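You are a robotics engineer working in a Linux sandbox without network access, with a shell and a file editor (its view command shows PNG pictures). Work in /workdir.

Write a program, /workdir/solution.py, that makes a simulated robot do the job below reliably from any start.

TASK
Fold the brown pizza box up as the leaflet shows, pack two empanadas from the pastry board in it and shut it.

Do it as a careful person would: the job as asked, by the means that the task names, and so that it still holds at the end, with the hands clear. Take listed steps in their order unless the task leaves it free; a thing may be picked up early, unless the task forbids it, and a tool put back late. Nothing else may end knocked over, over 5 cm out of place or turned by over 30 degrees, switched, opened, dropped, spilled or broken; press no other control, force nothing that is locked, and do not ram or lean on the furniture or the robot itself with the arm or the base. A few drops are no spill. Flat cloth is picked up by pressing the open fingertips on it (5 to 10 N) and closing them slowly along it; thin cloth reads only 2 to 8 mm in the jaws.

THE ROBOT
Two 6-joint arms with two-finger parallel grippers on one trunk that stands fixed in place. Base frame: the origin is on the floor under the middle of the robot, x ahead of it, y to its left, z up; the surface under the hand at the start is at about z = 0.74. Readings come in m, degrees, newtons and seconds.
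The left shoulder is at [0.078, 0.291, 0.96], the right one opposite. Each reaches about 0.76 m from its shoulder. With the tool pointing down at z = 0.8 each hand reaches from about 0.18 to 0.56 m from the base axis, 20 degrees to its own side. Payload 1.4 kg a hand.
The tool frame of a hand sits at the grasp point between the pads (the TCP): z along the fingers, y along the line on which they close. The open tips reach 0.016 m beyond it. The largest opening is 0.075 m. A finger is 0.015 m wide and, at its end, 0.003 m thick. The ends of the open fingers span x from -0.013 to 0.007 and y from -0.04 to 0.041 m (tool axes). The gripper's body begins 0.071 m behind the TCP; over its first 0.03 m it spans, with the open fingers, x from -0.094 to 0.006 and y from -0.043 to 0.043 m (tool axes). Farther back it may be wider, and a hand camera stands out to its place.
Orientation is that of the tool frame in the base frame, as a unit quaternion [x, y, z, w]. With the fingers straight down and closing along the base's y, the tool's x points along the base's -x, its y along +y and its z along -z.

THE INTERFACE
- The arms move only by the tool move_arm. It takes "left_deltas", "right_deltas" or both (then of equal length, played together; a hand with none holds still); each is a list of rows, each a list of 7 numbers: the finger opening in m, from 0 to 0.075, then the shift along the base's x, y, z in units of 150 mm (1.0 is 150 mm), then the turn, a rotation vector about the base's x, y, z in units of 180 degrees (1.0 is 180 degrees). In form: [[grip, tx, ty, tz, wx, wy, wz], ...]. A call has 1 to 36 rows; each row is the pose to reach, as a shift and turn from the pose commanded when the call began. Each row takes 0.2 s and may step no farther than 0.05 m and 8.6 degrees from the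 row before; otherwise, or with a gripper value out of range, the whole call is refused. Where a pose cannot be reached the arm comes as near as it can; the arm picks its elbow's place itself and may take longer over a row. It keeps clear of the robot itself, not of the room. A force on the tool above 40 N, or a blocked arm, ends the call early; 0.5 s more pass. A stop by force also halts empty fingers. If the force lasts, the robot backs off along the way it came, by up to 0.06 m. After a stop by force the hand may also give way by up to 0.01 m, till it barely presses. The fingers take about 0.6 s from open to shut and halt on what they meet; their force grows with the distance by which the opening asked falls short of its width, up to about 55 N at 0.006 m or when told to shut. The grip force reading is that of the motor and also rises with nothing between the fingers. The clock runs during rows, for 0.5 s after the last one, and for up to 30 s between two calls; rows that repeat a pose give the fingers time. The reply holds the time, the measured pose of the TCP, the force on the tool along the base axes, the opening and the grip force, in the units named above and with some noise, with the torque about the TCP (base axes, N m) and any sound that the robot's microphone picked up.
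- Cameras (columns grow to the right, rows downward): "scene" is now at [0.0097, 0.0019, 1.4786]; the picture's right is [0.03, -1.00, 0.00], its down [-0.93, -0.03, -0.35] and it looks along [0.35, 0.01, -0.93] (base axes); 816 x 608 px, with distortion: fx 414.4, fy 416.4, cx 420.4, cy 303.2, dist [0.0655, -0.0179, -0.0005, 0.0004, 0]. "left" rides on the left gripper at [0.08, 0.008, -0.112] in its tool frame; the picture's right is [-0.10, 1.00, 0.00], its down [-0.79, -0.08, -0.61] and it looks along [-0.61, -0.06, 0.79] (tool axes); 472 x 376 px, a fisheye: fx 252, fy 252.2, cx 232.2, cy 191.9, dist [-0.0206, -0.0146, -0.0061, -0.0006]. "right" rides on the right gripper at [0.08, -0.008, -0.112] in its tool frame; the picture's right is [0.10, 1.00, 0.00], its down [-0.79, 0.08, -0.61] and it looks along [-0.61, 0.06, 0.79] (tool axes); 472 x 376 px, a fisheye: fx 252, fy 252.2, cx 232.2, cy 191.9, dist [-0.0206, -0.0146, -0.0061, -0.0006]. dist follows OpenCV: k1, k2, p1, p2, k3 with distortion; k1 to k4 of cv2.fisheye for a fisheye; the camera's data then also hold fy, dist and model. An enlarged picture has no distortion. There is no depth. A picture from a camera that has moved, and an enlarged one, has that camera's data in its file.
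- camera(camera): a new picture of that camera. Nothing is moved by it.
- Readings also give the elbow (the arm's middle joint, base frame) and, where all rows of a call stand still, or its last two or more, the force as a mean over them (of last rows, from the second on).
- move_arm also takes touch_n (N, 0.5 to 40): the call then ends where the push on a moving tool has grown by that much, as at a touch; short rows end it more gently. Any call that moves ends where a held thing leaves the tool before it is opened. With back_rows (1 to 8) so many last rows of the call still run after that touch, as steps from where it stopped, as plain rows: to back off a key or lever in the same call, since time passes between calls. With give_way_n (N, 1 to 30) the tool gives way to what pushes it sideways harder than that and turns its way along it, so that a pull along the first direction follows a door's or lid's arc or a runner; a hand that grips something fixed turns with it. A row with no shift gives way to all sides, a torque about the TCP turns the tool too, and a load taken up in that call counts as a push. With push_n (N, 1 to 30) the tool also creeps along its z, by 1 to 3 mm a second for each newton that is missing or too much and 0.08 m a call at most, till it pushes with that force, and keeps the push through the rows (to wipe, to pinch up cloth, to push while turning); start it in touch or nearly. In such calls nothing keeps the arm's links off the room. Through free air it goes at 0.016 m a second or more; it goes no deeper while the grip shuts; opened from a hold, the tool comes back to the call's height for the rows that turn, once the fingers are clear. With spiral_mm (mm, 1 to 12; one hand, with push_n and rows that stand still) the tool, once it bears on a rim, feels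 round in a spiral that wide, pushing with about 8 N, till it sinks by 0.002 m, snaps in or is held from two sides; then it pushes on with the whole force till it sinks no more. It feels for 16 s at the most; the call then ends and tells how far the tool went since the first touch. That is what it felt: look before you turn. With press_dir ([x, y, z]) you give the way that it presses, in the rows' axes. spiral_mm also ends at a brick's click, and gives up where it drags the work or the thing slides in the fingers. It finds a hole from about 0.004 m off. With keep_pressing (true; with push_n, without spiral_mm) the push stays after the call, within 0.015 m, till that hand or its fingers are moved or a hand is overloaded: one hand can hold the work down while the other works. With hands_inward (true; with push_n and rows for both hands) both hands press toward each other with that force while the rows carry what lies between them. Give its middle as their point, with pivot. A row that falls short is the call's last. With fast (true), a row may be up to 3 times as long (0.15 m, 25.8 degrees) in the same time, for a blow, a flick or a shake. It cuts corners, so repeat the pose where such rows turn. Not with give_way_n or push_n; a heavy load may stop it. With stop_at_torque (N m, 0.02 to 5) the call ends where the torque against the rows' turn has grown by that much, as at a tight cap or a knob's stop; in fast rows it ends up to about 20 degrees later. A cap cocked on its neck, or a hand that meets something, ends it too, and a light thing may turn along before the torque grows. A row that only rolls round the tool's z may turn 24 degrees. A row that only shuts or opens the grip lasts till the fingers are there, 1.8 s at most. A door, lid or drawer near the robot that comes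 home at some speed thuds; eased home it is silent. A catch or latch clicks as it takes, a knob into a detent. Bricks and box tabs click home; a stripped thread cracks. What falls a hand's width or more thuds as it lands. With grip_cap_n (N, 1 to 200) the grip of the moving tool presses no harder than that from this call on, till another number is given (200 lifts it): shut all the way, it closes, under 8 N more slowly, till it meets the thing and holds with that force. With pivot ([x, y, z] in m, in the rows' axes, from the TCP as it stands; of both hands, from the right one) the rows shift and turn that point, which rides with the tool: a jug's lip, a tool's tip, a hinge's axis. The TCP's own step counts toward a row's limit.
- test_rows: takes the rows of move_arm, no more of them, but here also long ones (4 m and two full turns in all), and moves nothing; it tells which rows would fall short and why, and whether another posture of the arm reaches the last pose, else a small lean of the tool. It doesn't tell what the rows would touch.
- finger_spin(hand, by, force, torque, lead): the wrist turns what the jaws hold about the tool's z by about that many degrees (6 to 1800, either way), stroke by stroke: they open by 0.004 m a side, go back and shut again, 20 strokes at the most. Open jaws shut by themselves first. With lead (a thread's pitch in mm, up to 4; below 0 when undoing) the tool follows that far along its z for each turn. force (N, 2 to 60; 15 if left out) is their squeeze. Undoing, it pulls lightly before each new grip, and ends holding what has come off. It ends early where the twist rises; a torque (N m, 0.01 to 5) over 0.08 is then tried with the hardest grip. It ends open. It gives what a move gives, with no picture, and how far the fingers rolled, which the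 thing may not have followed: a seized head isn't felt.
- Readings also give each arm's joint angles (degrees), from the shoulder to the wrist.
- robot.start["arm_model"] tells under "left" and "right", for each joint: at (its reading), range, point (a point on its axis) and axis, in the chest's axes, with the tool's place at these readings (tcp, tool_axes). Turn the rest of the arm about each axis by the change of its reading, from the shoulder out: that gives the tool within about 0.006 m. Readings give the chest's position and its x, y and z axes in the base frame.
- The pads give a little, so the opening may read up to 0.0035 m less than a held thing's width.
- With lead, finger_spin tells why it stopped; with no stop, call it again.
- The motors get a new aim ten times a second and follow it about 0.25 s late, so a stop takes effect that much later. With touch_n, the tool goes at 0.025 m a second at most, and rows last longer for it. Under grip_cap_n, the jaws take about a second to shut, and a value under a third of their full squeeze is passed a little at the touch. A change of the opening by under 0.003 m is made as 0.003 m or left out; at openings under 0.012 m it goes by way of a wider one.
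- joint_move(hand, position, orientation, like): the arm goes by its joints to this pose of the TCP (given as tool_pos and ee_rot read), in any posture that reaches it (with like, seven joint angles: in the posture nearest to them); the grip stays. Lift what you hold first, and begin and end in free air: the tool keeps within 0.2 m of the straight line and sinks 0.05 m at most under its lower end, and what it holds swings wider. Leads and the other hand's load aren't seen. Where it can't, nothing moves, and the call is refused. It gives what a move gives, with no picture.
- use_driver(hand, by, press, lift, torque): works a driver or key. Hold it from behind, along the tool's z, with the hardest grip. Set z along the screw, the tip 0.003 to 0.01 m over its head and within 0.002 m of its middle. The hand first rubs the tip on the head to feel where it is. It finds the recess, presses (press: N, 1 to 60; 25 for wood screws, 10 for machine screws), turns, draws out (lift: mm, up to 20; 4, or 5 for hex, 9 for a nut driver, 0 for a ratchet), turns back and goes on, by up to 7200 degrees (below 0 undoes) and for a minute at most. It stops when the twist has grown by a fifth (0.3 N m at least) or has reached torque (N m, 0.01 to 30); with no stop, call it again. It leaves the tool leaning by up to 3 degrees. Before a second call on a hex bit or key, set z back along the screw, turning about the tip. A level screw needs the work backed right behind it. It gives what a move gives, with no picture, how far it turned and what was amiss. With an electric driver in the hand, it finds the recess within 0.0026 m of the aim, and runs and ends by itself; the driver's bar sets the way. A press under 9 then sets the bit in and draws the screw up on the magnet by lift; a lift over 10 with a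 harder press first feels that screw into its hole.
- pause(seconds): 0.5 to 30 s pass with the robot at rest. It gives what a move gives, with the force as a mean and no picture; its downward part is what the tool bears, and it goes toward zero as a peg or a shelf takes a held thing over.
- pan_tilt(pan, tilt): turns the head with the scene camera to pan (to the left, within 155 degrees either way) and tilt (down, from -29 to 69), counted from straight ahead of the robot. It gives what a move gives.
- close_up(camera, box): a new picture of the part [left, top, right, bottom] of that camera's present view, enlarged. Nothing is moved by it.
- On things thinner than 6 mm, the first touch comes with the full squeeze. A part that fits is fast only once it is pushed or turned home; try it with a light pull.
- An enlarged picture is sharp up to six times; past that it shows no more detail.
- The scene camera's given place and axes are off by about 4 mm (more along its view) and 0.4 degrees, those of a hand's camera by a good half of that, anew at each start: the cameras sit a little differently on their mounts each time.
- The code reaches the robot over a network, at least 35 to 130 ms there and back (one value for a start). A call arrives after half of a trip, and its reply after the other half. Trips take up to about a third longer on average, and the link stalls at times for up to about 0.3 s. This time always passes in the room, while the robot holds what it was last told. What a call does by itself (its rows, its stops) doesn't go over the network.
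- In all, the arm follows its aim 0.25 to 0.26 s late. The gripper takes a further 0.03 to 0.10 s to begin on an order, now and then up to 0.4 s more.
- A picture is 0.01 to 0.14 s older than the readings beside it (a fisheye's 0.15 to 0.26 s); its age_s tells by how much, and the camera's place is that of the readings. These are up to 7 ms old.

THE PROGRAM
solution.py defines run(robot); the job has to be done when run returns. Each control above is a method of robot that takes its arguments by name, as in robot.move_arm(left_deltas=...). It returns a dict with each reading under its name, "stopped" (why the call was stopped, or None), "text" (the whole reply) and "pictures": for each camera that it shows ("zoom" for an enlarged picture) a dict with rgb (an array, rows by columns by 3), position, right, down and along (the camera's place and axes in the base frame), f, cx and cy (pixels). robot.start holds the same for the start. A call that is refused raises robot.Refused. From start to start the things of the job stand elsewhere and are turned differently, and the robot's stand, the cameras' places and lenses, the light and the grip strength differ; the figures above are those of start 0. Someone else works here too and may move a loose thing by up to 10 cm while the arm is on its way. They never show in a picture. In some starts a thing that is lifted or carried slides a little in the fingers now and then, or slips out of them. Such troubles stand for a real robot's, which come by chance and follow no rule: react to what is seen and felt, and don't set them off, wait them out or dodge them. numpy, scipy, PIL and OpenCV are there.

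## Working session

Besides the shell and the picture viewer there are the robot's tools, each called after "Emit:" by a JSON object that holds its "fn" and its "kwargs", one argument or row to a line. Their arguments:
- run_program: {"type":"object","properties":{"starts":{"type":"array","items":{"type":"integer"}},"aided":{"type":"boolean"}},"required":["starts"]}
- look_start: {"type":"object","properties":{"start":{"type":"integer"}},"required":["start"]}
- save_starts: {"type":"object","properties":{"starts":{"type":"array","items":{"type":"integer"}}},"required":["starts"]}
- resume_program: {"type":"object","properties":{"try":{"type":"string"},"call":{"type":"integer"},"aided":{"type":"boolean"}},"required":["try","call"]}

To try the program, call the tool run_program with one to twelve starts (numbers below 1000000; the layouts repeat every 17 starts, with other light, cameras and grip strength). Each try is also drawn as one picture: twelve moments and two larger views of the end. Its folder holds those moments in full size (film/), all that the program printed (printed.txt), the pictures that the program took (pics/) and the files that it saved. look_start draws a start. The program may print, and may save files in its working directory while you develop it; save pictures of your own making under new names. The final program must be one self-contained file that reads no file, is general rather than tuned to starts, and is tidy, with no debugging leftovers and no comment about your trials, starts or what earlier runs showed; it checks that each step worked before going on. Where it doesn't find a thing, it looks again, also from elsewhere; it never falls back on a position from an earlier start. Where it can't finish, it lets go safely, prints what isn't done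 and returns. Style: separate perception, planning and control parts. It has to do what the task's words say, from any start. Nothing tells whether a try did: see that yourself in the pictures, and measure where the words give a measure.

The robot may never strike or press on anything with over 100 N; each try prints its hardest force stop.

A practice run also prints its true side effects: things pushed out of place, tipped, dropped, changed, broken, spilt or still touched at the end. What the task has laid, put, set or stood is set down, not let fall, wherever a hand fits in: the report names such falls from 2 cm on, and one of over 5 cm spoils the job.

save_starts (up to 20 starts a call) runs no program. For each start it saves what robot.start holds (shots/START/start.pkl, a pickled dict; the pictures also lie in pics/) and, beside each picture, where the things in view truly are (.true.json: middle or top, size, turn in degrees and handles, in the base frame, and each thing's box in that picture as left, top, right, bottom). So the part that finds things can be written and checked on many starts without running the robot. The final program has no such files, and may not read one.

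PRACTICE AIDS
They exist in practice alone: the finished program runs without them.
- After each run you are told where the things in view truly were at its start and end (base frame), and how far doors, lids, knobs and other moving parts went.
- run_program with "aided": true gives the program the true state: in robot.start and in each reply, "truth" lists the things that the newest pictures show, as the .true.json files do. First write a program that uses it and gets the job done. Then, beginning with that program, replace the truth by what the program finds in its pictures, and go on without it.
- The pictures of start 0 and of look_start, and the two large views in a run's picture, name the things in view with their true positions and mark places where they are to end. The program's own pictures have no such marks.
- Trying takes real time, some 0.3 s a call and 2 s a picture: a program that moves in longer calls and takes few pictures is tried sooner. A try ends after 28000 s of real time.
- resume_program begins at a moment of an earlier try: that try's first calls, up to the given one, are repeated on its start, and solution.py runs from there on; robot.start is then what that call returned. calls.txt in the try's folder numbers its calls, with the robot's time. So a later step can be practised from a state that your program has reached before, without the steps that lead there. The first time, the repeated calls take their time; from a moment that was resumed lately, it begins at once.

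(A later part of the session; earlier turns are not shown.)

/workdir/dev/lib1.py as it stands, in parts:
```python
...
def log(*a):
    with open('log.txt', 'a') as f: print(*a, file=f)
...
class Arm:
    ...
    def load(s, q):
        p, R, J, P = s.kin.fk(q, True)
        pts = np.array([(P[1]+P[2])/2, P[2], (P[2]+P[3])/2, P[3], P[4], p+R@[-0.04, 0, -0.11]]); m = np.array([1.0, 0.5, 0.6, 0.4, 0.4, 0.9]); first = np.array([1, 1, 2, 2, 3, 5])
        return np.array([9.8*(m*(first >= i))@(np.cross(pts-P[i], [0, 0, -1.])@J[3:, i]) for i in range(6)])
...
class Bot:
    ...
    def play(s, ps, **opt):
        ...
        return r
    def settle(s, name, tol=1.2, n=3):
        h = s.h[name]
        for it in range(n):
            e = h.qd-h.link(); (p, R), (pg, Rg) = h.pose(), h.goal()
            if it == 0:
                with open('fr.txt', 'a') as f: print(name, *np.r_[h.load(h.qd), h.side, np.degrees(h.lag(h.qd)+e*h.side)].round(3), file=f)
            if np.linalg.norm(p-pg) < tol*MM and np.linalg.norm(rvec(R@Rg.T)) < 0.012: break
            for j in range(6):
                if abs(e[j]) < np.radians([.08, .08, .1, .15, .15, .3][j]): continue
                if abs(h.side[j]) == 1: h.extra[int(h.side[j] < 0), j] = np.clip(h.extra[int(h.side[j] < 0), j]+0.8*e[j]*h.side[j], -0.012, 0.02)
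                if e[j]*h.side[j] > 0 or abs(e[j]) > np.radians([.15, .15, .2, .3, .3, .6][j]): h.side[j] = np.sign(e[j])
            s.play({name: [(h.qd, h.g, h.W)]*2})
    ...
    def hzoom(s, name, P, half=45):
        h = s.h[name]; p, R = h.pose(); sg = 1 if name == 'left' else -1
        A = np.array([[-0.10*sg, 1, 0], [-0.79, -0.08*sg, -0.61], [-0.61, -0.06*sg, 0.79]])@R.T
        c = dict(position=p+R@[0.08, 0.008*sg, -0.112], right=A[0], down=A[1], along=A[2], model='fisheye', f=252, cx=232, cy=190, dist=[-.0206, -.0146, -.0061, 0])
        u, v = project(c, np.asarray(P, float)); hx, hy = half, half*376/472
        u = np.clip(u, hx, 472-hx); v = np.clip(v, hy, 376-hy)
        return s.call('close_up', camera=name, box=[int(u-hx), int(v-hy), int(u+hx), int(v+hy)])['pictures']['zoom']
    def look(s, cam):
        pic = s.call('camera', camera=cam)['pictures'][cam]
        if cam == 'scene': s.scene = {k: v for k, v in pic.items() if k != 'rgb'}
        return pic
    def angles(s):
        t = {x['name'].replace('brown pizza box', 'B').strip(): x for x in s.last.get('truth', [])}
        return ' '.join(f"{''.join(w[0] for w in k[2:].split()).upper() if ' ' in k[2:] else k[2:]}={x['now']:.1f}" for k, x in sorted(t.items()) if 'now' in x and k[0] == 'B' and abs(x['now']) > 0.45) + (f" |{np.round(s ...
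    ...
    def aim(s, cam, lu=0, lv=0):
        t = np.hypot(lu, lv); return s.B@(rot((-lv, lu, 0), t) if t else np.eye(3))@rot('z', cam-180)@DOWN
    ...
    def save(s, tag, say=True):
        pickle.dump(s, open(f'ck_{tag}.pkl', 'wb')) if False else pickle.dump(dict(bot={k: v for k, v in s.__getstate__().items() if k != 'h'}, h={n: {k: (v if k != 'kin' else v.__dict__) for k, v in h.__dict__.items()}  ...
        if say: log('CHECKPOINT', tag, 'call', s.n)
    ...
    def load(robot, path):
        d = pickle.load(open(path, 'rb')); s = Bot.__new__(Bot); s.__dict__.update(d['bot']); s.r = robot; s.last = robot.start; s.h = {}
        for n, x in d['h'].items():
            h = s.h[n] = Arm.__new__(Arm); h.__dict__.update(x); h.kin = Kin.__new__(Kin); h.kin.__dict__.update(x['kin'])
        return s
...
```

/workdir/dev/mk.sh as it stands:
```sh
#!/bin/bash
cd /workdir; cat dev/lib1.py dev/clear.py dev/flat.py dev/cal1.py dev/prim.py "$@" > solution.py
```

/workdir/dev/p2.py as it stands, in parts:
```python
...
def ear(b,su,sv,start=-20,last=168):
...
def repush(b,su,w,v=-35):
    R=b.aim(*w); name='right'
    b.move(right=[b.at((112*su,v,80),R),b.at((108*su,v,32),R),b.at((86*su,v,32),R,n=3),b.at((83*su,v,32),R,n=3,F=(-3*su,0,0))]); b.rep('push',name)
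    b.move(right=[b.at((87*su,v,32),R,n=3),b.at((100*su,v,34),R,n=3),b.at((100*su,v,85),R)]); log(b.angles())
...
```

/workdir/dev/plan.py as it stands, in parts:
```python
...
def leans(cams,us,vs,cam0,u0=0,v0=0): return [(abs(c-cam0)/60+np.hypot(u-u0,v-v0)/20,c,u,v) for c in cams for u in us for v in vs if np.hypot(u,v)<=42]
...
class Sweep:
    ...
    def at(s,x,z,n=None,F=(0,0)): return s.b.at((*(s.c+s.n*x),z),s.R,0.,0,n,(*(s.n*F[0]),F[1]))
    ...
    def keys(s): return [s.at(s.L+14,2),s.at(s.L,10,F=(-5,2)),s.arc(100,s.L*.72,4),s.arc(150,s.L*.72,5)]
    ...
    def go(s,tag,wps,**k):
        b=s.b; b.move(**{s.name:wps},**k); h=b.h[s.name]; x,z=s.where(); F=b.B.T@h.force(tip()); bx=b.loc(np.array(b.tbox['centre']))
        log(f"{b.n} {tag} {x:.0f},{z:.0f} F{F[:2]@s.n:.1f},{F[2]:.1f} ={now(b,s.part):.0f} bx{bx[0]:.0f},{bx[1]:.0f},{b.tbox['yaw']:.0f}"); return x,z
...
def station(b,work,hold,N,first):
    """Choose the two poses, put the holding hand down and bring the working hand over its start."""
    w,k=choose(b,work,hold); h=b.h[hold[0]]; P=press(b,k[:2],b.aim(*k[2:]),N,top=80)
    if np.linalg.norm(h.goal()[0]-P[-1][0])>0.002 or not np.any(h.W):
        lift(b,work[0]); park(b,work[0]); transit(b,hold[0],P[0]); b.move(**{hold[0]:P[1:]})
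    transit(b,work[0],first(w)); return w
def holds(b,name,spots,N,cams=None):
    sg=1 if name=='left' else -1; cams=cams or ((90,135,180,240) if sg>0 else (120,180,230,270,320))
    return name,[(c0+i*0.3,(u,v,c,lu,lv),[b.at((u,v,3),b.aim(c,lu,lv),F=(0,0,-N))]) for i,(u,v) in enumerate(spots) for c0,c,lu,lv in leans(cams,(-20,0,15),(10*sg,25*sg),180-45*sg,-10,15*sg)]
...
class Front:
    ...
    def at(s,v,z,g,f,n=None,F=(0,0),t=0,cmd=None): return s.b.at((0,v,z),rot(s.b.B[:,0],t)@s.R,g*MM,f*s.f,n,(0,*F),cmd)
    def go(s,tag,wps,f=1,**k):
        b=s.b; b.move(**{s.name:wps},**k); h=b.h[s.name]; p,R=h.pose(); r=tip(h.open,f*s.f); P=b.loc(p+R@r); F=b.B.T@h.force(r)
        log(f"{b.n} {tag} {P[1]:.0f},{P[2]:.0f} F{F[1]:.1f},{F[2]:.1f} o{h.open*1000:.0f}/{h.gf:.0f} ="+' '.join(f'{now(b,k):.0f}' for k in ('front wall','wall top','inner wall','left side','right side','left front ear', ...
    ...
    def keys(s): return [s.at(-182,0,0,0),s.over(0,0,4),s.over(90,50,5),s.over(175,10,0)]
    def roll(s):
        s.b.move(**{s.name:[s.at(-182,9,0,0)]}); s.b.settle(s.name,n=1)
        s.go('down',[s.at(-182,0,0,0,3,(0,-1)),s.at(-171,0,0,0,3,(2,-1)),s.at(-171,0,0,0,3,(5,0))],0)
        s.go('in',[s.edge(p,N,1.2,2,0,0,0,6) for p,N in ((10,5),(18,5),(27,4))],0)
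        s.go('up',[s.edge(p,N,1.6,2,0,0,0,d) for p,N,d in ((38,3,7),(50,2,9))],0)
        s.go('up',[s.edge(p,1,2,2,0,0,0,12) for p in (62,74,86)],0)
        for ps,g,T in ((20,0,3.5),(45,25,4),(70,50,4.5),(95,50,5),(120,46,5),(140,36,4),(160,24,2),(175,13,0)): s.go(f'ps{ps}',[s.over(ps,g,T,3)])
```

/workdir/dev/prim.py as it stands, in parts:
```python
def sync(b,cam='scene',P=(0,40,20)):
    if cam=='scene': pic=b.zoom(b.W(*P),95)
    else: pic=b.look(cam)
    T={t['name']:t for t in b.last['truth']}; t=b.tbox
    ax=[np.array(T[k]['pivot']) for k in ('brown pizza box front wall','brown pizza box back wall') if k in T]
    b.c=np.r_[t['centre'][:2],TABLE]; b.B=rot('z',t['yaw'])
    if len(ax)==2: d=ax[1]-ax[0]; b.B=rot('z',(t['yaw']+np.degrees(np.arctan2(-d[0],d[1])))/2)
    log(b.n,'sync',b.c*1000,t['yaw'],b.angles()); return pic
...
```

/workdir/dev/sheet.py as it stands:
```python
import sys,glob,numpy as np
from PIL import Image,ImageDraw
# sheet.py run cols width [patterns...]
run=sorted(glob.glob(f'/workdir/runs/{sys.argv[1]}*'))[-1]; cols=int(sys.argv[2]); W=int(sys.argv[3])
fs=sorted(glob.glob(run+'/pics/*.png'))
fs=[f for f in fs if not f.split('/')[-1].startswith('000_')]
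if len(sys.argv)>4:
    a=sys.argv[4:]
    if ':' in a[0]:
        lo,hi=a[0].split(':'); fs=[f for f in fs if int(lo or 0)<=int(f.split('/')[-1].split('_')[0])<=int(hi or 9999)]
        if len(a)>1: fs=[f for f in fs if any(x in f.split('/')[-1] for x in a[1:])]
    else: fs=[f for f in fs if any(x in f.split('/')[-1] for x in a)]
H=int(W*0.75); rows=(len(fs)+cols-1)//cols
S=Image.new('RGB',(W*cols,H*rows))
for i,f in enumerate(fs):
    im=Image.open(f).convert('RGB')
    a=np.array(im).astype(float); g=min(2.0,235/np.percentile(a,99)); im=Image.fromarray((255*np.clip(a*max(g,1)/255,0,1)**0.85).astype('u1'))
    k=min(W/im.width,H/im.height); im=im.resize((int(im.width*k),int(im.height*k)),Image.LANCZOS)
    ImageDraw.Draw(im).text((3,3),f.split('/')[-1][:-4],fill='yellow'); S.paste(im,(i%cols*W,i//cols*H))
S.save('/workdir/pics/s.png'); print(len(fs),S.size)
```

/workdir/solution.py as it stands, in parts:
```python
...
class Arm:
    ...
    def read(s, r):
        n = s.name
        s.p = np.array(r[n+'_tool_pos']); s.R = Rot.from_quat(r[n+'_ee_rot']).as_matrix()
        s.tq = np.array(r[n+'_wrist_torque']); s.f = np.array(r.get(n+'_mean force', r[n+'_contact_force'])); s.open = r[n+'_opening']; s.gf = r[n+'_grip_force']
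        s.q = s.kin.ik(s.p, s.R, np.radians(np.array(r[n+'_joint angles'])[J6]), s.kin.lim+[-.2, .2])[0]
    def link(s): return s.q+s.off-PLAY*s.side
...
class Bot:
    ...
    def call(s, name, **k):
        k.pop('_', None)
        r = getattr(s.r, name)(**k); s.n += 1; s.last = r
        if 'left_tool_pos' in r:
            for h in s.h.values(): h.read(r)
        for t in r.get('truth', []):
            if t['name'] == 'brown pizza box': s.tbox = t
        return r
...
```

View /workdir/pics/s.png

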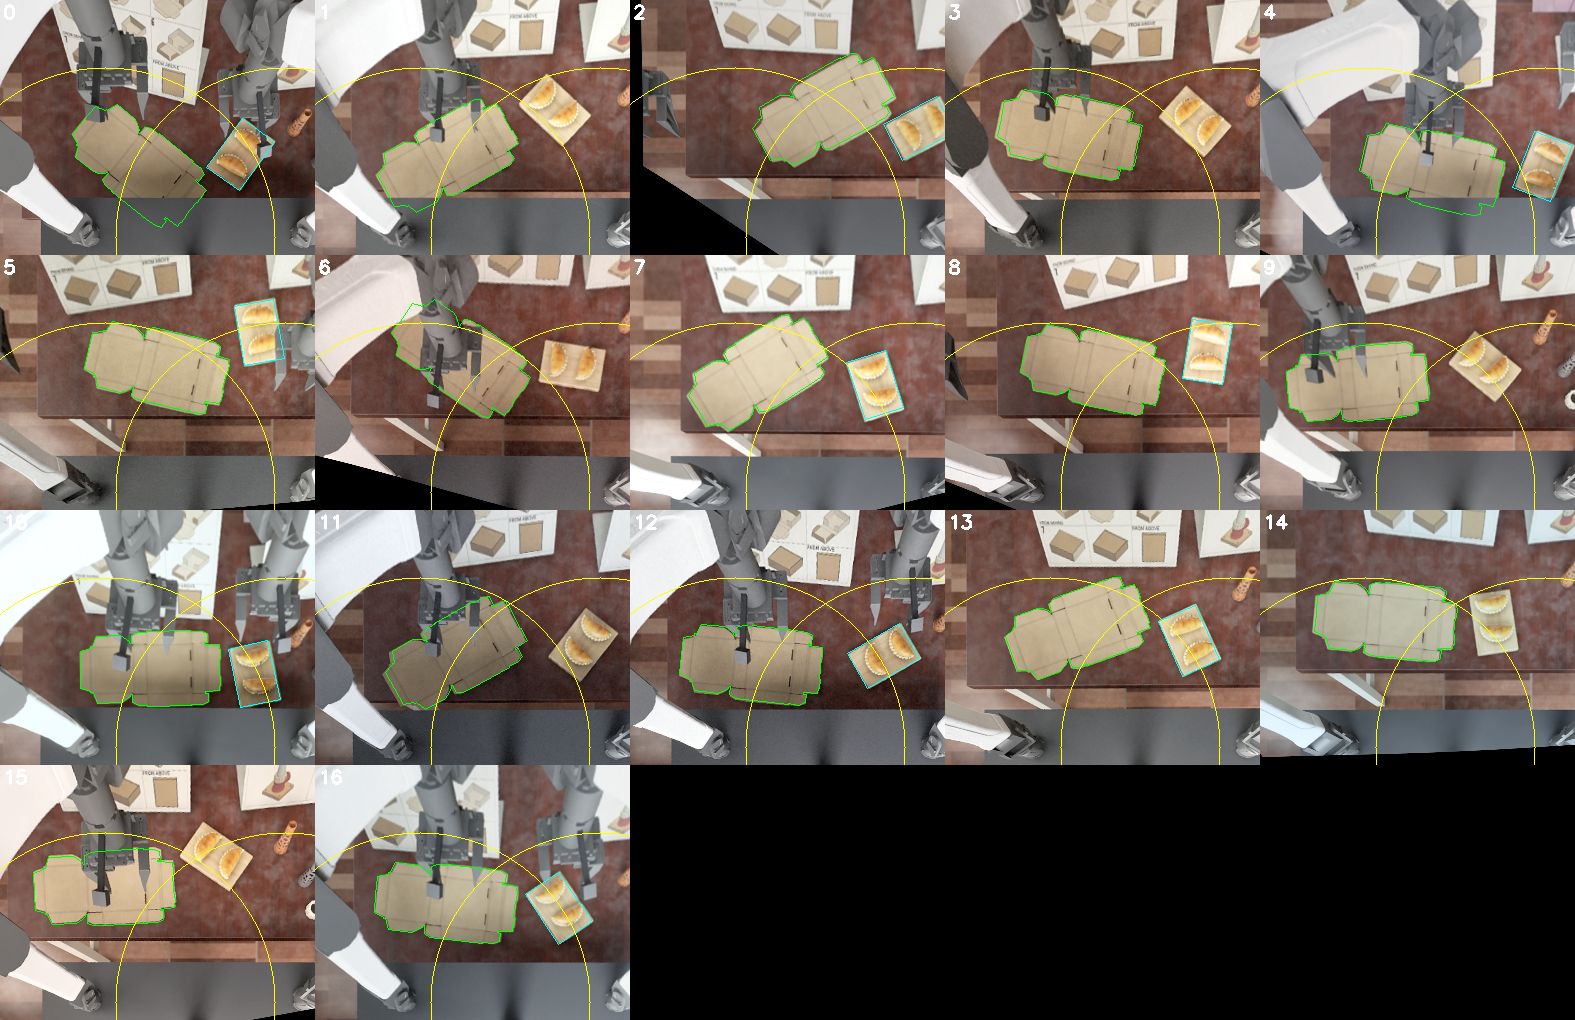

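```bash
cd /workdir; grep -v "^choose\|down\|up34\|up58\|up70" runs/039_start16/log.txt | cut -c1-170; python3 dev/sheet.py 039 4 400 
```

```text
102  57>83 T3.9 13,38 F-4.2,-0.5 =72 bx0,0,-6
103  78>104 T4.2 -5,40 F-3.9,-3.1 =96 bx0,0,-6
104  102>128 T4.3 -20,31 F-3.2,-3.8 =124 bx0,0,-6
105 flat -26,27 F-3.0,-5.6 =135 bx0,0,-6
107 N8 -26,25 F-1.6,-10.6 =138 bx0,0,-6
108 N11 -28,24 F-2.5,-13.0 =140 bx0,0,-6
109 N14 -30,22 F-3.4,-15.4 =143 bx0,0,-6
110 N17 -31,20 F-4.4,-17.6 =145 bx0,0,-6
111 N20 -33,19 F-5.2,-20.1 =147 bx0,0,-6
112 leave 20,82 F-0.4,-0.9 =85 bx0,0,-6
125  55>81 T3.9 13,34 F-4.8,-1.6 =77 bx1,0,-6
126  78>104 T4.0 -6,35 F-4.3,-2.4 =102 bx1,0,-6
127  105>131 T4.0 -18,27 F-3.2,-1.9 =131 bx1,0,-6
128 flat -21,24 F-3.8,-4.8 =138 bx1,0,-6
130 N8 -22,21 F-3.2,-12.0 =143 bx1,0,-6
131 N11 -23,20 F-3.8,-13.9 =145 bx1,0,-6
132 N14 -24,19 F-4.2,-15.6 =148 bx2,0,-6
133 N17 -25,17 F-4.6,-16.5 =152 bx2,0,-6
134 leave 13,79 F0.4,0.1 =87 bx2,0,-6
136 sync [390. 150. 740.] -6.0 IW=8.2 LBE=-29.9 LFE=-29.8 LLW=18.1 LS=87.2 RBE=-11.2 RFE=-11.2 RS=84.9 WT=3.0 |[0 0 1]-6,0
CHECKPOINT sides call 136
144 right back ear l tip[27.3 75.5 11.9] goal[36 77 11] F[ 1.3 -1.5 -1. ] o0/39 IW=8.2 LBE=-29.9 LFE=-29.8 LS=87.2 RBE=86.0 RFE=-11.2 RLW=5.1 RS=82.7 WT=3.0 |[0 0 2]-6,0
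145 right back ear l tip[69.  24.3 13.1] goal[68 30 11] F[ 0.7  1.  -0. ] o0/39 IW=8.2 LBE=-29.9 LFE=-29.8 LS=87.2 RBE=166.9 RFE=-11.2 RLW=5.1 RS=67.7 WT=3.0 |[0 0 2]-6,0
IW=8.2 LBE=-29.9 LFE=-29.8 LS=87.2 RBE=87.4 RFE=-11.2 RLW=5.1 RS=68.3 WT=3.0 |[0 0 2]-6,0
154 left back ear l tip[-31.7  80.1  11.4] goal[-37  78  11] F[-0.6 -1.8  0.1] o0/39 IW=8.2 LBE=89.5 LFE=-29.8 LLW=18.0 LS=85.5 RBE=87.4 RFE=-11.2 RS=68.3 WT=3.0 |[0 1 2]
155 left back ear l tip[-73.7  29.6  11.9] goal[-68  30  11] F[-0.4  0.  -0.4] o0/39 IW=8.2 LBE=170.9 LFE=-29.8 LLW=18.0 LS=80.8 RBE=87.4 RFE=-11.2 RS=68.3 WT=3.0 |[0 1 2
IW=8.2 LBE=87.7 LFE=-29.8 LLW=18.0 LS=80.8 RBE=87.4 RFE=-11.2 RS=68.3 WT=3.0 |[0 1 2]-6,0
165 right front ear r tip[ 33.6 -75.7  11.2] goal[ 36 -78  11] F[0.4 1.  0.1] o0/42 IW=8.2 LBE=87.6 LFE=-29.8 LS=80.8 RBE=87.4 RFE=92.6 RLW=5.1 RS=84.5 WT=3.0 |[0 1 1]-6,
166 right front ear r tip[ 71.4 -28.6  14.8] goal[ 68 -30  11] F[ 0.7 -0.2 -0.3] o0/42 IW=8.2 LBE=87.6 LLW=18.0 LS=80.8 RBE=87.4 RFE=171.6 RLW=5.1 RS=78.5 WT=3.0 |[0 1 1]
IW=8.2 LBE=87.6 LLW=18.0 LS=80.8 RBE=87.4 RFE=87.9 RLW=5.1 RS=75.2 WT=3.0 |[0 1 1]-6,0
168 push r tip[ 84.3 -36.7  33.4] goal[ 83 -35  32] F[-3.   0.8 -0.6] o0/42 IW=8.2 LBE=87.6 LLW=18.0 LS=80.8 RBE=87.4 RFE=87.9 RLW=5.1 RS=92.1 WT=3.0 |[0 1 1]-6,0
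IW=8.2 LBE=87.6 LLW=18.0 LS=80.8 RBE=87.4 RFE=87.9 RLW=5.1 RS=85.4 WT=3.0 |[0 1 1]-6,0
178 left front ear r tip[-36.3 -75.4   9. ] goal[-37 -78  11] F[-0.2 -1.1  1.5] o0/42 IW=8.2 LBE=87.6 LFE=-29.8 LS=80.8 RBE=87.4 RFE=87.9 RLW=5.1 RS=85.4 WT=3.0 |[0 1 1]-
179 left front ear r tip[-72.8 -29.3   9.8] goal[-68 -30  11] F[-0.3 -1.4  1. ] o0/42 IW=8.2 LBE=87.6 LFE=-29.8 LS=80.8 RBE=87.4 RFE=96.2 RLW=5.1 RS=85.4 WT=3.0 |[-1  1  
IW=8.2 LBE=87.6 LFE=-29.8 LS=80.8 RBE=87.4 RFE=87.9 RLW=5.1 RS=85.4 WT=3.0 |[-1  1  1]-7,0
181 push r tip[-102.3  -38.7   38.6] goal[-83 -35  32] F[ 5.6  1.2 -1.5] o0/42 IW=8.2 LBE=87.6 LFE=-29.6 LLW=18.0 LS=92.4 RBE=87.4 RLW=5.1 RS=85.4 WT=3.0 |[-1  1  1]-7,0
IW=8.2 LBE=87.6 LFE=-29.6 LLW=18.0 LS=87.5 RBE=87.4 RLW=5.1 RS=85.4 WT=3.0 |[0 1 1]-6,0
CHECKPOINT ears call 182
189 sync [389. 151. 740.] -6.0 IW=8.2 LBE=87.6 LFE=-29.6 LS=87.4 RBE=87.4 RFE=87.9 RS=85.4 WT=3.0 |[0 0 1]-6,0
CHECKPOINT prefront call 189
192 in -160,30 F3.6,1.5 o0/42 =9 12 19 87 85 -30 88
193 up -141,56 F2.7,1.1 o0/43 =27 16 24 87 85 -30 88
194 up -84,76 F1.9,0.0 o0/42 =75 14 21 86 85 -39 88
195 ps20 -71,76 F3.1,0.3 o0/43 =85 15 20 83 85 -43 89
196 ps45 -57,70 F3.2,-1.9 o25/0 =86 33 27 82 85 -43 89
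197 ps70 -44,60 F1.5,-3.5 o50/0 =85 55 28 83 85 -43 89
198 ps95 -45,37 F-0.8,-2.0 o50/0 =84 83 28 83 88 -43 89
199 ps120 -48,29 F-1.9,-3.3 o47/1 =85 88 35 83 90 -43 89
200 ps140 -53,26 F-1.8,-3.5 o36/1 =86 87 44 82 90 -45 89
201 ps160 -61,21 F-0.8,-2.1 o24/2 =88 86 67 84 90 -54 89
202 ps175 -67,22 F1.0,-2.7 o15/16 =89 77 90 84 88 -62 90
204 shut -69,22 F0.8,-2.8 o12/17 =89 72 99 84 88 -62 90
206 open -56,89 F0.2,0.1 o40/0 =51 48 52 82 85 -32 88
FW=50.9 IW=51.9 LBE=87.6 LFE=-32.1 LLW=18.0 LS=82.4 RBE=87.4 RLW=5.1 RS=85.4 WT=47.6 |[ 2 -2  1]-5,0
CHECKPOINT front call 207
6 (1600, 600)
```

View /workdir/pics/s.png

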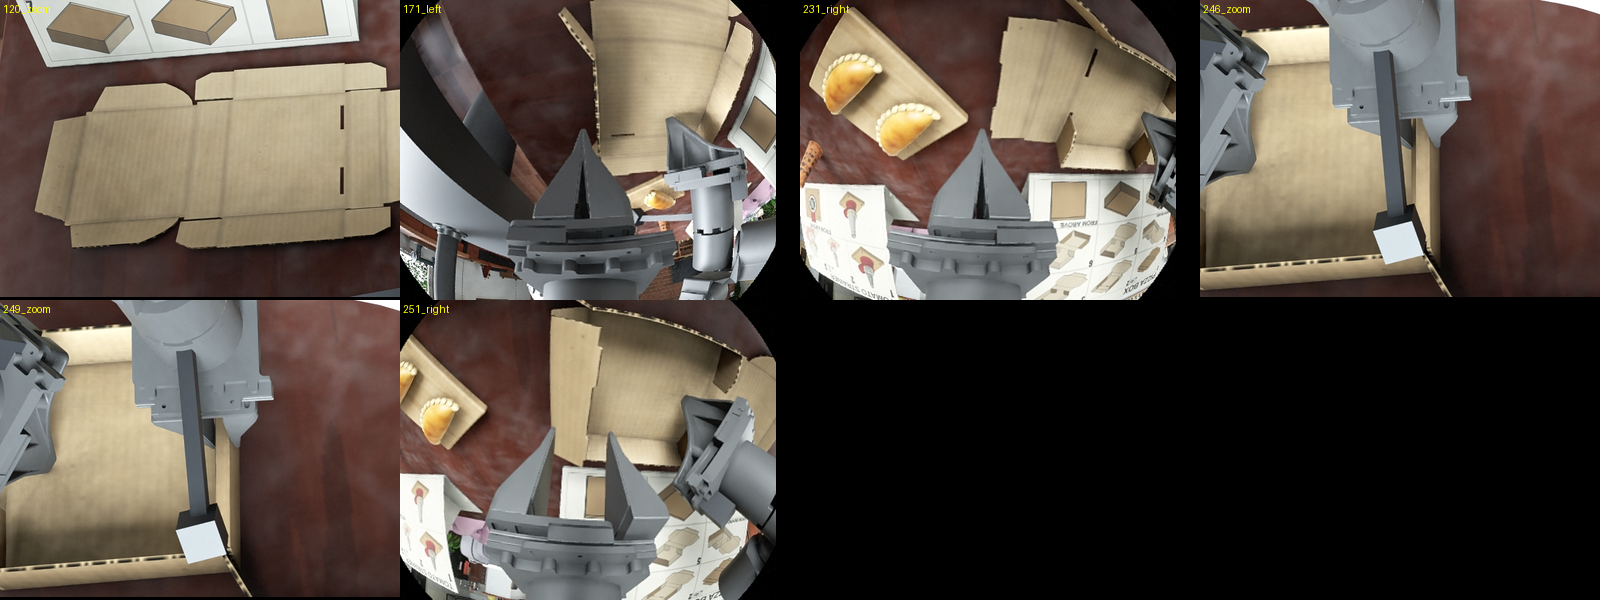

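```bash
cd /workdir
cat > dev/e33.py <<'EOF'
def front(b):
    W=[(c0,(c,lu,lv),Front(b,b.aim(c,lu,lv)).keys()) for c0,c,lu,lv in leans((180,),(-25,-12,0),(0,),180)]
    f=Front(b,b.aim(*station(b,('right',W),holds(b,'left',[(0,35),(0,50)],24),24,lambda w:Front(b,b.aim(*w)).at(-182,85,0,0))))
    sync(b,'right'); b.save('prefront'); f.roll(); b.save('rolled')
    f.go('down',[f.at(-72,14,18,0,3,(0,-4)),f.at(-72,7,18,0,3,(0,-5))]); b.hzoom('right',b.W(0,-70,10),90)
    for cap in (12,20,30,45):
        f.go(f'shut{cap}',[f.at(-73,7,10,0,6,cmd=-1)],grip_cap_n=cap)
        if 'click' in b.last['text']: break
    b.hzoom('right',b.W(0,-70,10),90)
    f.go('open',[f.at(-73,8,40,0,3),f.at(-73,90,40,0)],grip_cap_n=200); b.look('right'); log(b.angles()); b.save('front')
def run(robot):
    b=Bot.load(robot,'/workdir/runs/039_start16/ck_169.pkl')
    w=ear(b,-1,-1,start=-48); repush(b,-1,w)
    b.save('ears'); front(b)
EOF
sed -i 's/b.at((112\*su,v,80),R),b.at((108\*su,v,32),R)/b.at((116*su,v,80),R),b.at((112*su,v,32),R)/' dev/p2.py
bash dev/mk.sh dev/plan.py dev/p2.py dev/e33.py; timeout 500 python3 dev/dry.py 16 2>&1 | tail -5; grep choose /tmp/dry/log.txt
```

```text
call 197 clear 18 row 2/3
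call 198 clear 20 row 0/3
dry ok 41 calls 75 s
choose 36 ((135, 22, -12), (0, 95, 135, 0, 10)) 74
choose 19 ((180, -12, 0), (0, 50, 135, -20, 25)) 9
```

Emit:
{"fn": "resume_program", "kwargs": {
  "try": "runs/039_start16",
  "call": 169,
  "aided": true
}}

```text
start 16: the program crashed; ended at 451 s after 34 calls; force stops 0; side effects: empanada box is still touched; empanada box front is still touched; empanada box inner is still touched; picture: runs/040_start16/film.png
truly, at the start (base frame, m): brown pizza box middle [0.387, 0.152, 0.741], turned -6.0 degrees; empanada middle [0.333, -0.188, 0.769], turned 117.0 degrees; brown pizza box inside top [0.387, 0.153, 0.743], turned -6.0 degrees; empanada middle [0.41, -0.136, 0.769], turned 129.0 degrees; pastry board middle [0.372, -0.162, 0.747], turned 124.0 degrees; brown pizza box left side middle [0.285, 0.163, 0.741], turned to 0.0 degrees (shut 90.0, open 0.0); brown pizza box left front ear middle [0.274, 0.063, 0.741], turned to -0.0 degrees (shut 90.0, open 0.0); brown pizza box front wall middle [0.377, 0.054, 0.741], turned to -0.0 degrees (shut 90.0, open 0.0); brown pizza box wall top middle [0.374, 0.029, 0.741], turned to -0.0 degrees (shut 90.0, open 0.0); brown pizza box inner wall middle [0.372, 0.005, 0.741], turned to 0.0 degrees (shut 90.0, open 0.0); brown pizza box left back ear middle [0.295, 0.26, 0.741], turned to 0.0 degrees (shut 90.0, open 0.0); brown pizza box back wall middle [0.398, 0.249, 0.741], turned to -0.0 degrees (shut 90.0, open 0.0); brown pizza box right side middle [0.49, 0.141, 0.741], turned to 0.0 degrees (shut 90.0, open 0.0); brown pizza box right front ear middle [0.479, 0.041, 0.741], turned to -0.0 degrees (shut 90.0, open 0.0); brown pizza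 box right back ear middle [0.5, 0.238, 0.741], turned to 0.0 degrees (shut 90.0, open 0.0); brown pizza box left lid wing middle [0.315, 0.354, 0.741], turned to 0.0 degrees (shut 90.0, open 0.0)
truly, at the end (base frame, m): brown pizza box middle [0.39, 0.151, 0.741], turned -7.0 degrees; empanada middle [0.333, -0.188, 0.769], turned 117.0 degrees; brown pizza box inside top [0.39, 0.153, 0.743], turned -7.0 degrees; empanada middle [0.41, -0.136, 0.769], turned 129.0 degrees; brown pizza box inner wall middle [0.382, 0.084, 0.766], turned to 103.4 degrees (shut 90.0, open 0.0); brown pizza box front wall middle [0.381, 0.075, 0.763], turned to 90.3 degrees (shut 90.0, open 0.0); brown pizza box wall top middle [0.382, 0.079, 0.786], turned to 69.5 degrees (shut 90.0, open 0.0); brown pizza box back wall middle [0.401, 0.249, 0.742], turned to 0.0 degrees (shut 90.0, open 0.0); brown pizza box left front ear middle [0.327, 0.085, 0.764], turned to 90.8 degrees (shut 90.0, open 0.0); brown pizza box left back ear middle [0.341, 0.232, 0.764], turned to 87.5 degrees (shut 90.0, open 0.0); brown pizza box right back ear middle [0.456, 0.219, 0.764], turned to 87.4 degrees (shut 90.0, open 0.0); brown pizza box left side middle [0.308, 0.161, 0.763], turned to 88.0 degrees (shut 90.0, open 0.0); brown pizza box right side middle [0.472, 0.142, 0.763], turned to 88.0 degrees (shut 90.0, open 0.0); brown pizza box lid middle [0.412, 0.341, 0.742], turned to -0.0 degrees (shut 90.0, open 0.0); brown pizza box left lid wing middle [0.32, 0.355, 0.747], turned to 18.0 degrees (shut 90.0, open 0.0); brown pizza box right lid wing middle [0.505, 0.334, 0.743], turned to 5.1 degrees (shut 90.0, open 0.0)
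truly, parts that move: brown pizza box left side turns from 90 (shut) to 0 (open) degrees: 0 at the start, 0 to 152.4 on the way, 88 at the end; brown pizza box left front ear turns from 90 (shut) to 0 (open) degrees: -0 at the start, -48.3 to 149.4 on the way, 90.8 at the end; brown pizza box front wall turns from 90 (shut) to 0 (open) degrees: -0 at the start, -0 to 91.8 on the way, 90.3 at the end; brown pizza box wall top turns from 90 (shut) to 0 (open) degrees: -0 at the start, -0 to 69.5 on the way, 69.5 at the end; brown pizza box inner wall turns from 90 (shut) to 0 (open) degrees: 0 at the start, 0 to 103.4 on the way, 103.4 at the end; brown pizza box left back ear turns from 90 (shut) to 0 (open) degrees: 0 at the start, -48.2 to 170.9 on the way, 87.5 at the end; brown pizza box back wall turns from 90 (shut) to 0 (open) degrees: -0 at the start, -0.2 to 2.3 on the way, 0 at the end; brown pizza box right side turns from 90 (shut) to 0 (open) degrees: 0 at the start, 0 to 147.2 on the way, 88 at the end
Traceback (most recent call last):
  File "solution.py", line 518, in run
    b.save('ears'); front(b)
                    ~~~~~^^^
  File "solution.py", line 508, in front
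    sync(b,'right'); b.save('prefront'); f.roll(); b.save('rolled')
                                         ~~~~~~^^
  File "solution.py", line 467, in roll
    for ps,g,T in ((20,0,3.5),(45,25,4),(70,50,4.5),(95,50,5),(120,46,5),(140,36,4),(160,24,2),(175,13,0)): s.go(f'ps{ps}',[s.over(ps,g,T,3)])
                                                                                                            ~~~~^^^^^^^^^^^^^^^^^^^^^^^^^^^^^^
  File "solution.py", line 455, in go
    b=s.b; b.move(**{s.name:wps},**k); h=b.h[s.name]; p,R=h.pose(); r=tip(h.open,f*s.f); P=b.loc(p+R@r); F=b.B.T@h.force(r)
           ~~~~~~^^^^^^^^^^^^^^^^^^^^
  File "solution.py", line 124, in move
    r = s.play(ps, **opt); s.save(str(s.n), False); return r
  File "solution.py", line 141, in play
    raise RuntimeError('stop')
RuntimeError: stop
```

```bash
cd /workdir; grep -v "^choose" runs/040_start16/log.txt | cut -c1-200; tail -3 runs/040_start16/calls.txt | cut -c1-400; ls runs/040_start16/film
```

```text
178 left front ear r tip[-48.7 -90.1   6. ] goal[-37 -78  11] F[ 2.   3.1 -1.4] o0/42 IW=6.2 LBE=87.6 LFE=67.8 LS=91.9 RBE=87.4 RFE=87.9 RLW=5.1 RS=85.4 WT=1.5 |[0 1 1]-6,0
179 left front ear r tip[-58.5 -33.    9.5] goal[-68 -30  11] F[-3.2 -0.4  0.1] o0/42 IW=6.5 LBE=87.6 LFE=149.4 LS=85.3 RBE=87.4 RFE=113.1 RLW=5.1 RS=85.4 WT=2.4 |[-1  1  1]-7,0
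IW=6.5 LBE=87.6 LFE=78.7 LS=84.6 RBE=87.4 RFE=87.9 RLW=5.1 RS=84.7 WT=2.4 |[-1  1  1]-7,0
181 push r tip[-107.3  -37.1   38.1] goal[-83 -35  32] F[ 6.9  0.2 -0.8] o0/42 IW=6.6 LBE=87.6 LFE=78.7 LLW=18.0 LS=92.2 RBE=87.4 RLW=5.1 RS=84.7 WT=2.4 |[0 1 1]-7,0
IW=6.6 LBE=87.6 LFE=78.7 LLW=18.0 LS=87.8 RBE=87.4 RLW=5.1 RS=84.7 WT=2.4 |[0 1 1]-6,0
CHECKPOINT ears call 182
189 sync [390. 151. 740.] -6.0 IW=6.6 LBE=87.6 LFE=78.7 LS=87.8 RBE=87.4 RFE=87.9 RS=84.7 WT=2.4 |[0 0 1]-6,0
CHECKPOINT prefront call 189
192 down -169,-0 F4.7,0.3 o0/42 =-0 2 7 88 85 79 88
193 in -160,31 F3.4,1.5 o0/42 =9 12 19 88 85 79 88
194 up -145,52 F3.0,2.2 o0/42 =23 16 23 88 85 79 88
195 up -88,73 F2.0,1.0 o0/42 =73 13 19 82 85 86 88
196 ps20 -68,72 F2.5,1.8 o0/42 =91 12 17 82 85 91 91
197 ps45 -59,70 F3.3,-1.9 o25/0 =91 22 26 82 84 98 102
198 ps70 -46,63 F1.7,-4.4 o50/0 =92 42 28 82 84 102 108
199 ps95 -45,44 F-0.2,-4.1 o50/0 =91 56 42 83 84 98 100
200 ps120 -52,28 F-1.4,-3.4 o47/0 =91 62 68 86 86 94 94
201 ps140 -56,18 F-2.3,-1.1 o36/0 =88 70 79 87 87 89 89
202 ps160 -59,18 F-1.3,-1.0 o24/2 =88 69 87 87 87 89 89
STOP stopped in row 3 (right hand): the held thing left the tool; the commanded pose is now the measured one []
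201 447.6 s move_arm
202 448.8 s move_arm
203 450.7 s move_arm
00_200s.png
01_210s.png
02_235s.png
03_248s.png
04_263s.png
05_292s.png
06_310s.png
07_347s.png
08_366s.png
09_386s.png
10_430s.png
11_451s.png
```

```bash
cd /workdir; cat > dev/e34.py <<'EOF'
def run(robot):
    b=Bot.load(robot,'/workdir/runs/040_start16/ck_202.pkl'); b.n=203; log(robot.start['text'][:1500])
    for h in b.h.values(): h.read(robot.start)
    h=b.h['right']; h.cp,h.cR=h.p.copy(),h.R.copy(); h.qd=h.link(); h.W=np.zeros(6); h.g=h.open
    f=Front(b,b.aim(180,-12,0)); b.hzoom('right',b.W(0,-70,10),110); b.call('pause',seconds=0.5); log(b.last['text'][:300])
    f.go('down',[f.at(-72,14,18,0,3,(0,-4)),f.at(-72,7,18,0,3,(0,-5))]); b.hzoom('right',b.W(0,-70,10),110)
    for cap in (12,20,30,45):
        f.go(f'shut{cap}',[f.at(-73,7,10,0,6,cmd=-1)],grip_cap_n=cap)
        if 'click' in b.last['text']: break
    b.hzoom('right',b.W(0,-70,10),110)
    f.go('open',[f.at(-73,8,40,0,3),f.at(-73,90,40,0)],grip_cap_n=200); b.look('right'); log(b.angles()); b.save('front')
EOF
bash dev/mk.sh dev/plan.py dev/p2.py dev/e34.py; python3 -c "import ast;ast.parse(open('solution.py').read())"
```

```text
(no output)
```

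Emit:
{"fn": "resume_program", "kwargs": {
  "try": "runs/040_start16",
  "call": 203,
  "aided": true
}}

```text
start 16: the program ran to its end; ended at 464 s after 11 calls; force stops 0; side effects: empanada box is still touched; empanada box front is still touched; empanada box inner is still touched; picture: runs/041_start16/film.png
truly, at the start (base frame, m): brown pizza box middle [0.387, 0.152, 0.741], turned -6.0 degrees; empanada middle [0.333, -0.188, 0.769], turned 117.0 degrees; brown pizza box inside top [0.387, 0.153, 0.743], turned -6.0 degrees; empanada middle [0.41, -0.136, 0.769], turned 129.0 degrees; pastry board middle [0.372, -0.162, 0.747], turned 124.0 degrees; brown pizza box left side middle [0.285, 0.163, 0.741], turned to 0.0 degrees (shut 90.0, open 0.0); brown pizza box left front ear middle [0.274, 0.063, 0.741], turned to -0.0 degrees (shut 90.0, open 0.0); brown pizza box front wall middle [0.377, 0.054, 0.741], turned to -0.0 degrees (shut 90.0, open 0.0); brown pizza box wall top middle [0.374, 0.029, 0.741], turned to -0.0 degrees (shut 90.0, open 0.0); brown pizza box inner wall middle [0.372, 0.005, 0.741], turned to 0.0 degrees (shut 90.0, open 0.0); brown pizza box left back ear middle [0.295, 0.26, 0.741], turned to 0.0 degrees (shut 90.0, open 0.0); brown pizza box back wall middle [0.398, 0.249, 0.741], turned to -0.0 degrees (shut 90.0, open 0.0); brown pizza box right side middle [0.49, 0.141, 0.741], turned to 0.0 degrees (shut 90.0, open 0.0); brown pizza box right front ear middle [0.479, 0.041, 0.741], turned to -0.0 degrees (shut 90.0, open 0.0); brown pizza box right back ear middle [0.5, 0.238, 0.741], turned to 0.0 degrees (shut 90.0, open 0.0); brown pizza box left lid wing middle [0.315, 0.354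, 0.741], turned to 0.0 degrees (shut 90.0, open 0.0)
truly, at the end (base frame, m): brown pizza box middle [0.391, 0.134, 0.766], turned -7.0 degrees; empanada middle [0.333, -0.188, 0.769], turned 117.0 degrees; brown pizza box inside top [0.391, 0.137, 0.767], turned -7.0 degrees; empanada middle [0.41, -0.136, 0.769], turned 129.0 degrees; brown pizza box inner wall middle [0.384, 0.083, 0.827], turned to 111.3 degrees (shut 90.0, open 0.0); brown pizza box wall top middle [0.382, 0.064, 0.836], turned to 10.0 degrees (shut 90.0, open 0.0); brown pizza box front wall middle [0.382, 0.063, 0.811], turned to 75.0 degrees (shut 90.0, open 0.0); brown pizza box back wall middle [0.403, 0.229, 0.743], turned to 14.1 degrees (shut 90.0, open 0.0); brown pizza box right front ear middle [0.438, 0.064, 0.81], turned to 88.0 degrees (shut 90.0, open 0.0); brown pizza box left back ear middle [0.343, 0.219, 0.766], turned to 87.4 degrees (shut 90.0, open 0.0); brown pizza box left front ear middle [0.328, 0.078, 0.81], turned to 88.1 degrees (shut 90.0, open 0.0); brown pizza box right back ear middle [0.458, 0.204, 0.766], turned to 87.1 degrees (shut 90.0, open 0.0); brown pizza box left side middle [0.31, 0.151, 0.787], turned to 87.8 degrees (shut 90.0, open 0.0); brown pizza box right side middle [0.473, 0.131, 0.787], turned to 87.8 degrees (shut 90.0, open 0.0); brown pizza box lid middle [0.414, 0.321, 0.741], turned to 3.1 degrees (shut 90.0, open 0.0); brown pizza box left lid wing middle [0.323, 0.335, 0.747], turned to 18.0 degrees (shut 90.0, open 0.0)
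truly, parts that move: brown pizza box left side turns from 90 (shut) to 0 (open) degrees: 0 at the start, 0 to 92.2 on the way, 87.8 at the end; brown pizza box left front ear turns from 90 (shut) to 0 (open) degrees: -0 at the start, -30.9 to 149.4 on the way, 88.1 at the end; brown pizza box front wall turns from 90 (shut) to 0 (open) degrees: -0 at the start, -0 to 91.8 on the way, 75 at the end; brown pizza box wall top turns from 90 (shut) to 0 (open) degrees: -0 at the start, -0 to 69.5 on the way, 10 at the end; brown pizza box inner wall turns from 90 (shut) to 0 (open) degrees: 0 at the start, 0 to 113.5 on the way, 111.3 at the end; brown pizza box left back ear turns from 90 (shut) to 0 (open) degrees: 0 at the start, 0 to 87.6 on the way, 87.4 at the end; brown pizza box back wall turns from 90 (shut) to 0 (open) degrees: -0 at the start, -0 to 14.1 on the way, 14.1 at the end; brown pizza box right side turns from 90 (shut) to 0 (open) degrees: 0 at the start, 0 to 88 on the way, 87.8 at the end
```

```bash
cd /workdir; grep -v "^choose" runs/041_start16/log.txt | cut -c1-200| grep -v "joint\|elbow\|chest\|ee_rot\|torque"; python3 dev/sheet.py 041 4 480 "zoom"; ls runs/041_start16/pics | tail -5
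```

```text
clock: 450.7
left_tool_pos: [0.3921, 0.2041, 0.7605]
left_contact_force: [-0.3, 1.8, 6.5]
left_opening: 0.0
left_grip_force: 38.5
right_tool_pos: [0.38, 0.0885, 0.7793]
right_contact_force: [0.2, -0.6, 1.4]
right_opening: 0.0128
right_grip_force: 3.7
head pan, tilt: [-10.4, 64.7]
stopped in row 3 (right hand): the held thing left the tool; the commanded pose is now the measured one
clock: 452.0
left_tool_pos: [0.3923, 0.204, 0.7607]
left_contact_force: [-1.5, 0.0, 6.4]
left_mean force: [-0.66, 0.62, 6.08]
left_opening: 0.0
left_grip_force: 39.0
206 down -64,2 F-0.2,-3.6 o18/1 =89 67 101 88 88 90 90
208 shut12 -69,5 F-0.3,0.5 o12/6 =90 66 110 88 88 90 90
209 shut20 -71,5 F-0.1,0.3 o9/21 =90 66 113 88 88 90 90
210 shut30 -71,5 F-0.2,0.3 o9/27 =90 66 113 88 88 90 90
211 shut45 -71,5 F-0.2,0.3 o8/55 =90 66 114 88 88 90 90
213 open -56,69 F-2.2,6.3 o38/41 =75 10 111 88 88 88 88
BW=14.0 FW=75.1 IW=111.3 LBE=87.4 LFE=88.1 LLW=18.0 LS=87.8 lid=3.1 RBE=87.1 RFE=88.0 RS=87.7 WT=10.0 |[  3 -16  26]-7,17
CHECKPOINT front call 214
3 (1920, 360)
254_zoom.png
259_zoom.json
259_zoom.png
261_right.json
261_right.png
```

View /workdir/pics/s.png

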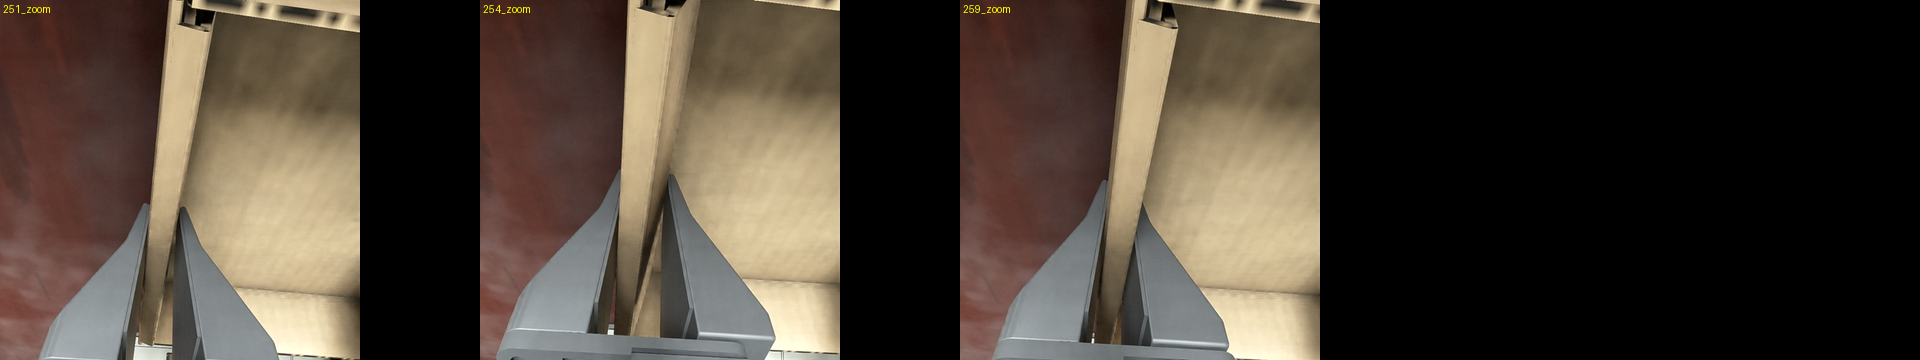

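```bash
cd /workdir
python3 - <<'EOF'
s=open('dev/lib1.py').read()
s=s.replace("""                raise RuntimeError('stop')
                for n in ps:
                    h = s.h[n]; h.cp, h.cR = h.p.copy(), h.R.copy(); h.qd = h.link()
                return r
""","""                if 'held thing' not in (r['stopped'] or ''): raise RuntimeError('stop')
                keep = {n: (h.qd, h.g, h.W) for n, h in s.h.items() if n not in ps and np.any(h.W)}
                s.resync()
                if keep: s.play({n: [x]*3 for n, x in keep.items()})
                return r
""")
s=s.replace("    def settle(s, name","""    def resync(s):
        for h in s.h.values(): h.cp, h.cR = h.p.copy(), h.R.copy(); h.qd = h.link(); h.W = np.zeros(6); h.ff = np.zeros(6)
    def settle(s, name""")
open('dev/lib1.py','w').write(s)
EOF
cat > dev/e35.py <<'EOF'
def run(robot):
    b=Bot.load(robot,'/workdir/runs/040_start16/ck_202.pkl'); b.n=203
    for h in b.h.values(): h.read(robot.start)
    b.resync(); b.h['right'].g=0.013
    f=Front(b,b.aim(180,-12,0))
    f.go('down',[f.at(-72,18,16,0,3,(0,-2))])
    f.go('shut',[f.at(-73,18,10,0,7,cmd=-1)],grip_cap_n=16); b.save('pinched')
    for N in (10,18,24,29):
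        f.go(f'press{N}',[f.at(-73,16,10,0,4,(0,-N),cmd=-1)])
    f.go('cap25',[f.at(-73,16,10,0,6,(0,-29),cmd=-1)],grip_cap_n=25)
    b.hzoom('right',b.W(0,-70,10),110)
    f.go('open',[f.at(-73,10,10,0,2,(0,-3),cmd=-1),f.at(-73,10,24,0,4)]); b.hzoom('right',b.W(0,-70,10),110)
EOF
bash dev/mk.sh dev/plan.py dev/p2.py dev/e35.py; python3 -c "import ast;ast.parse(open('solution.py').read())"
```

```text
(no output)
```

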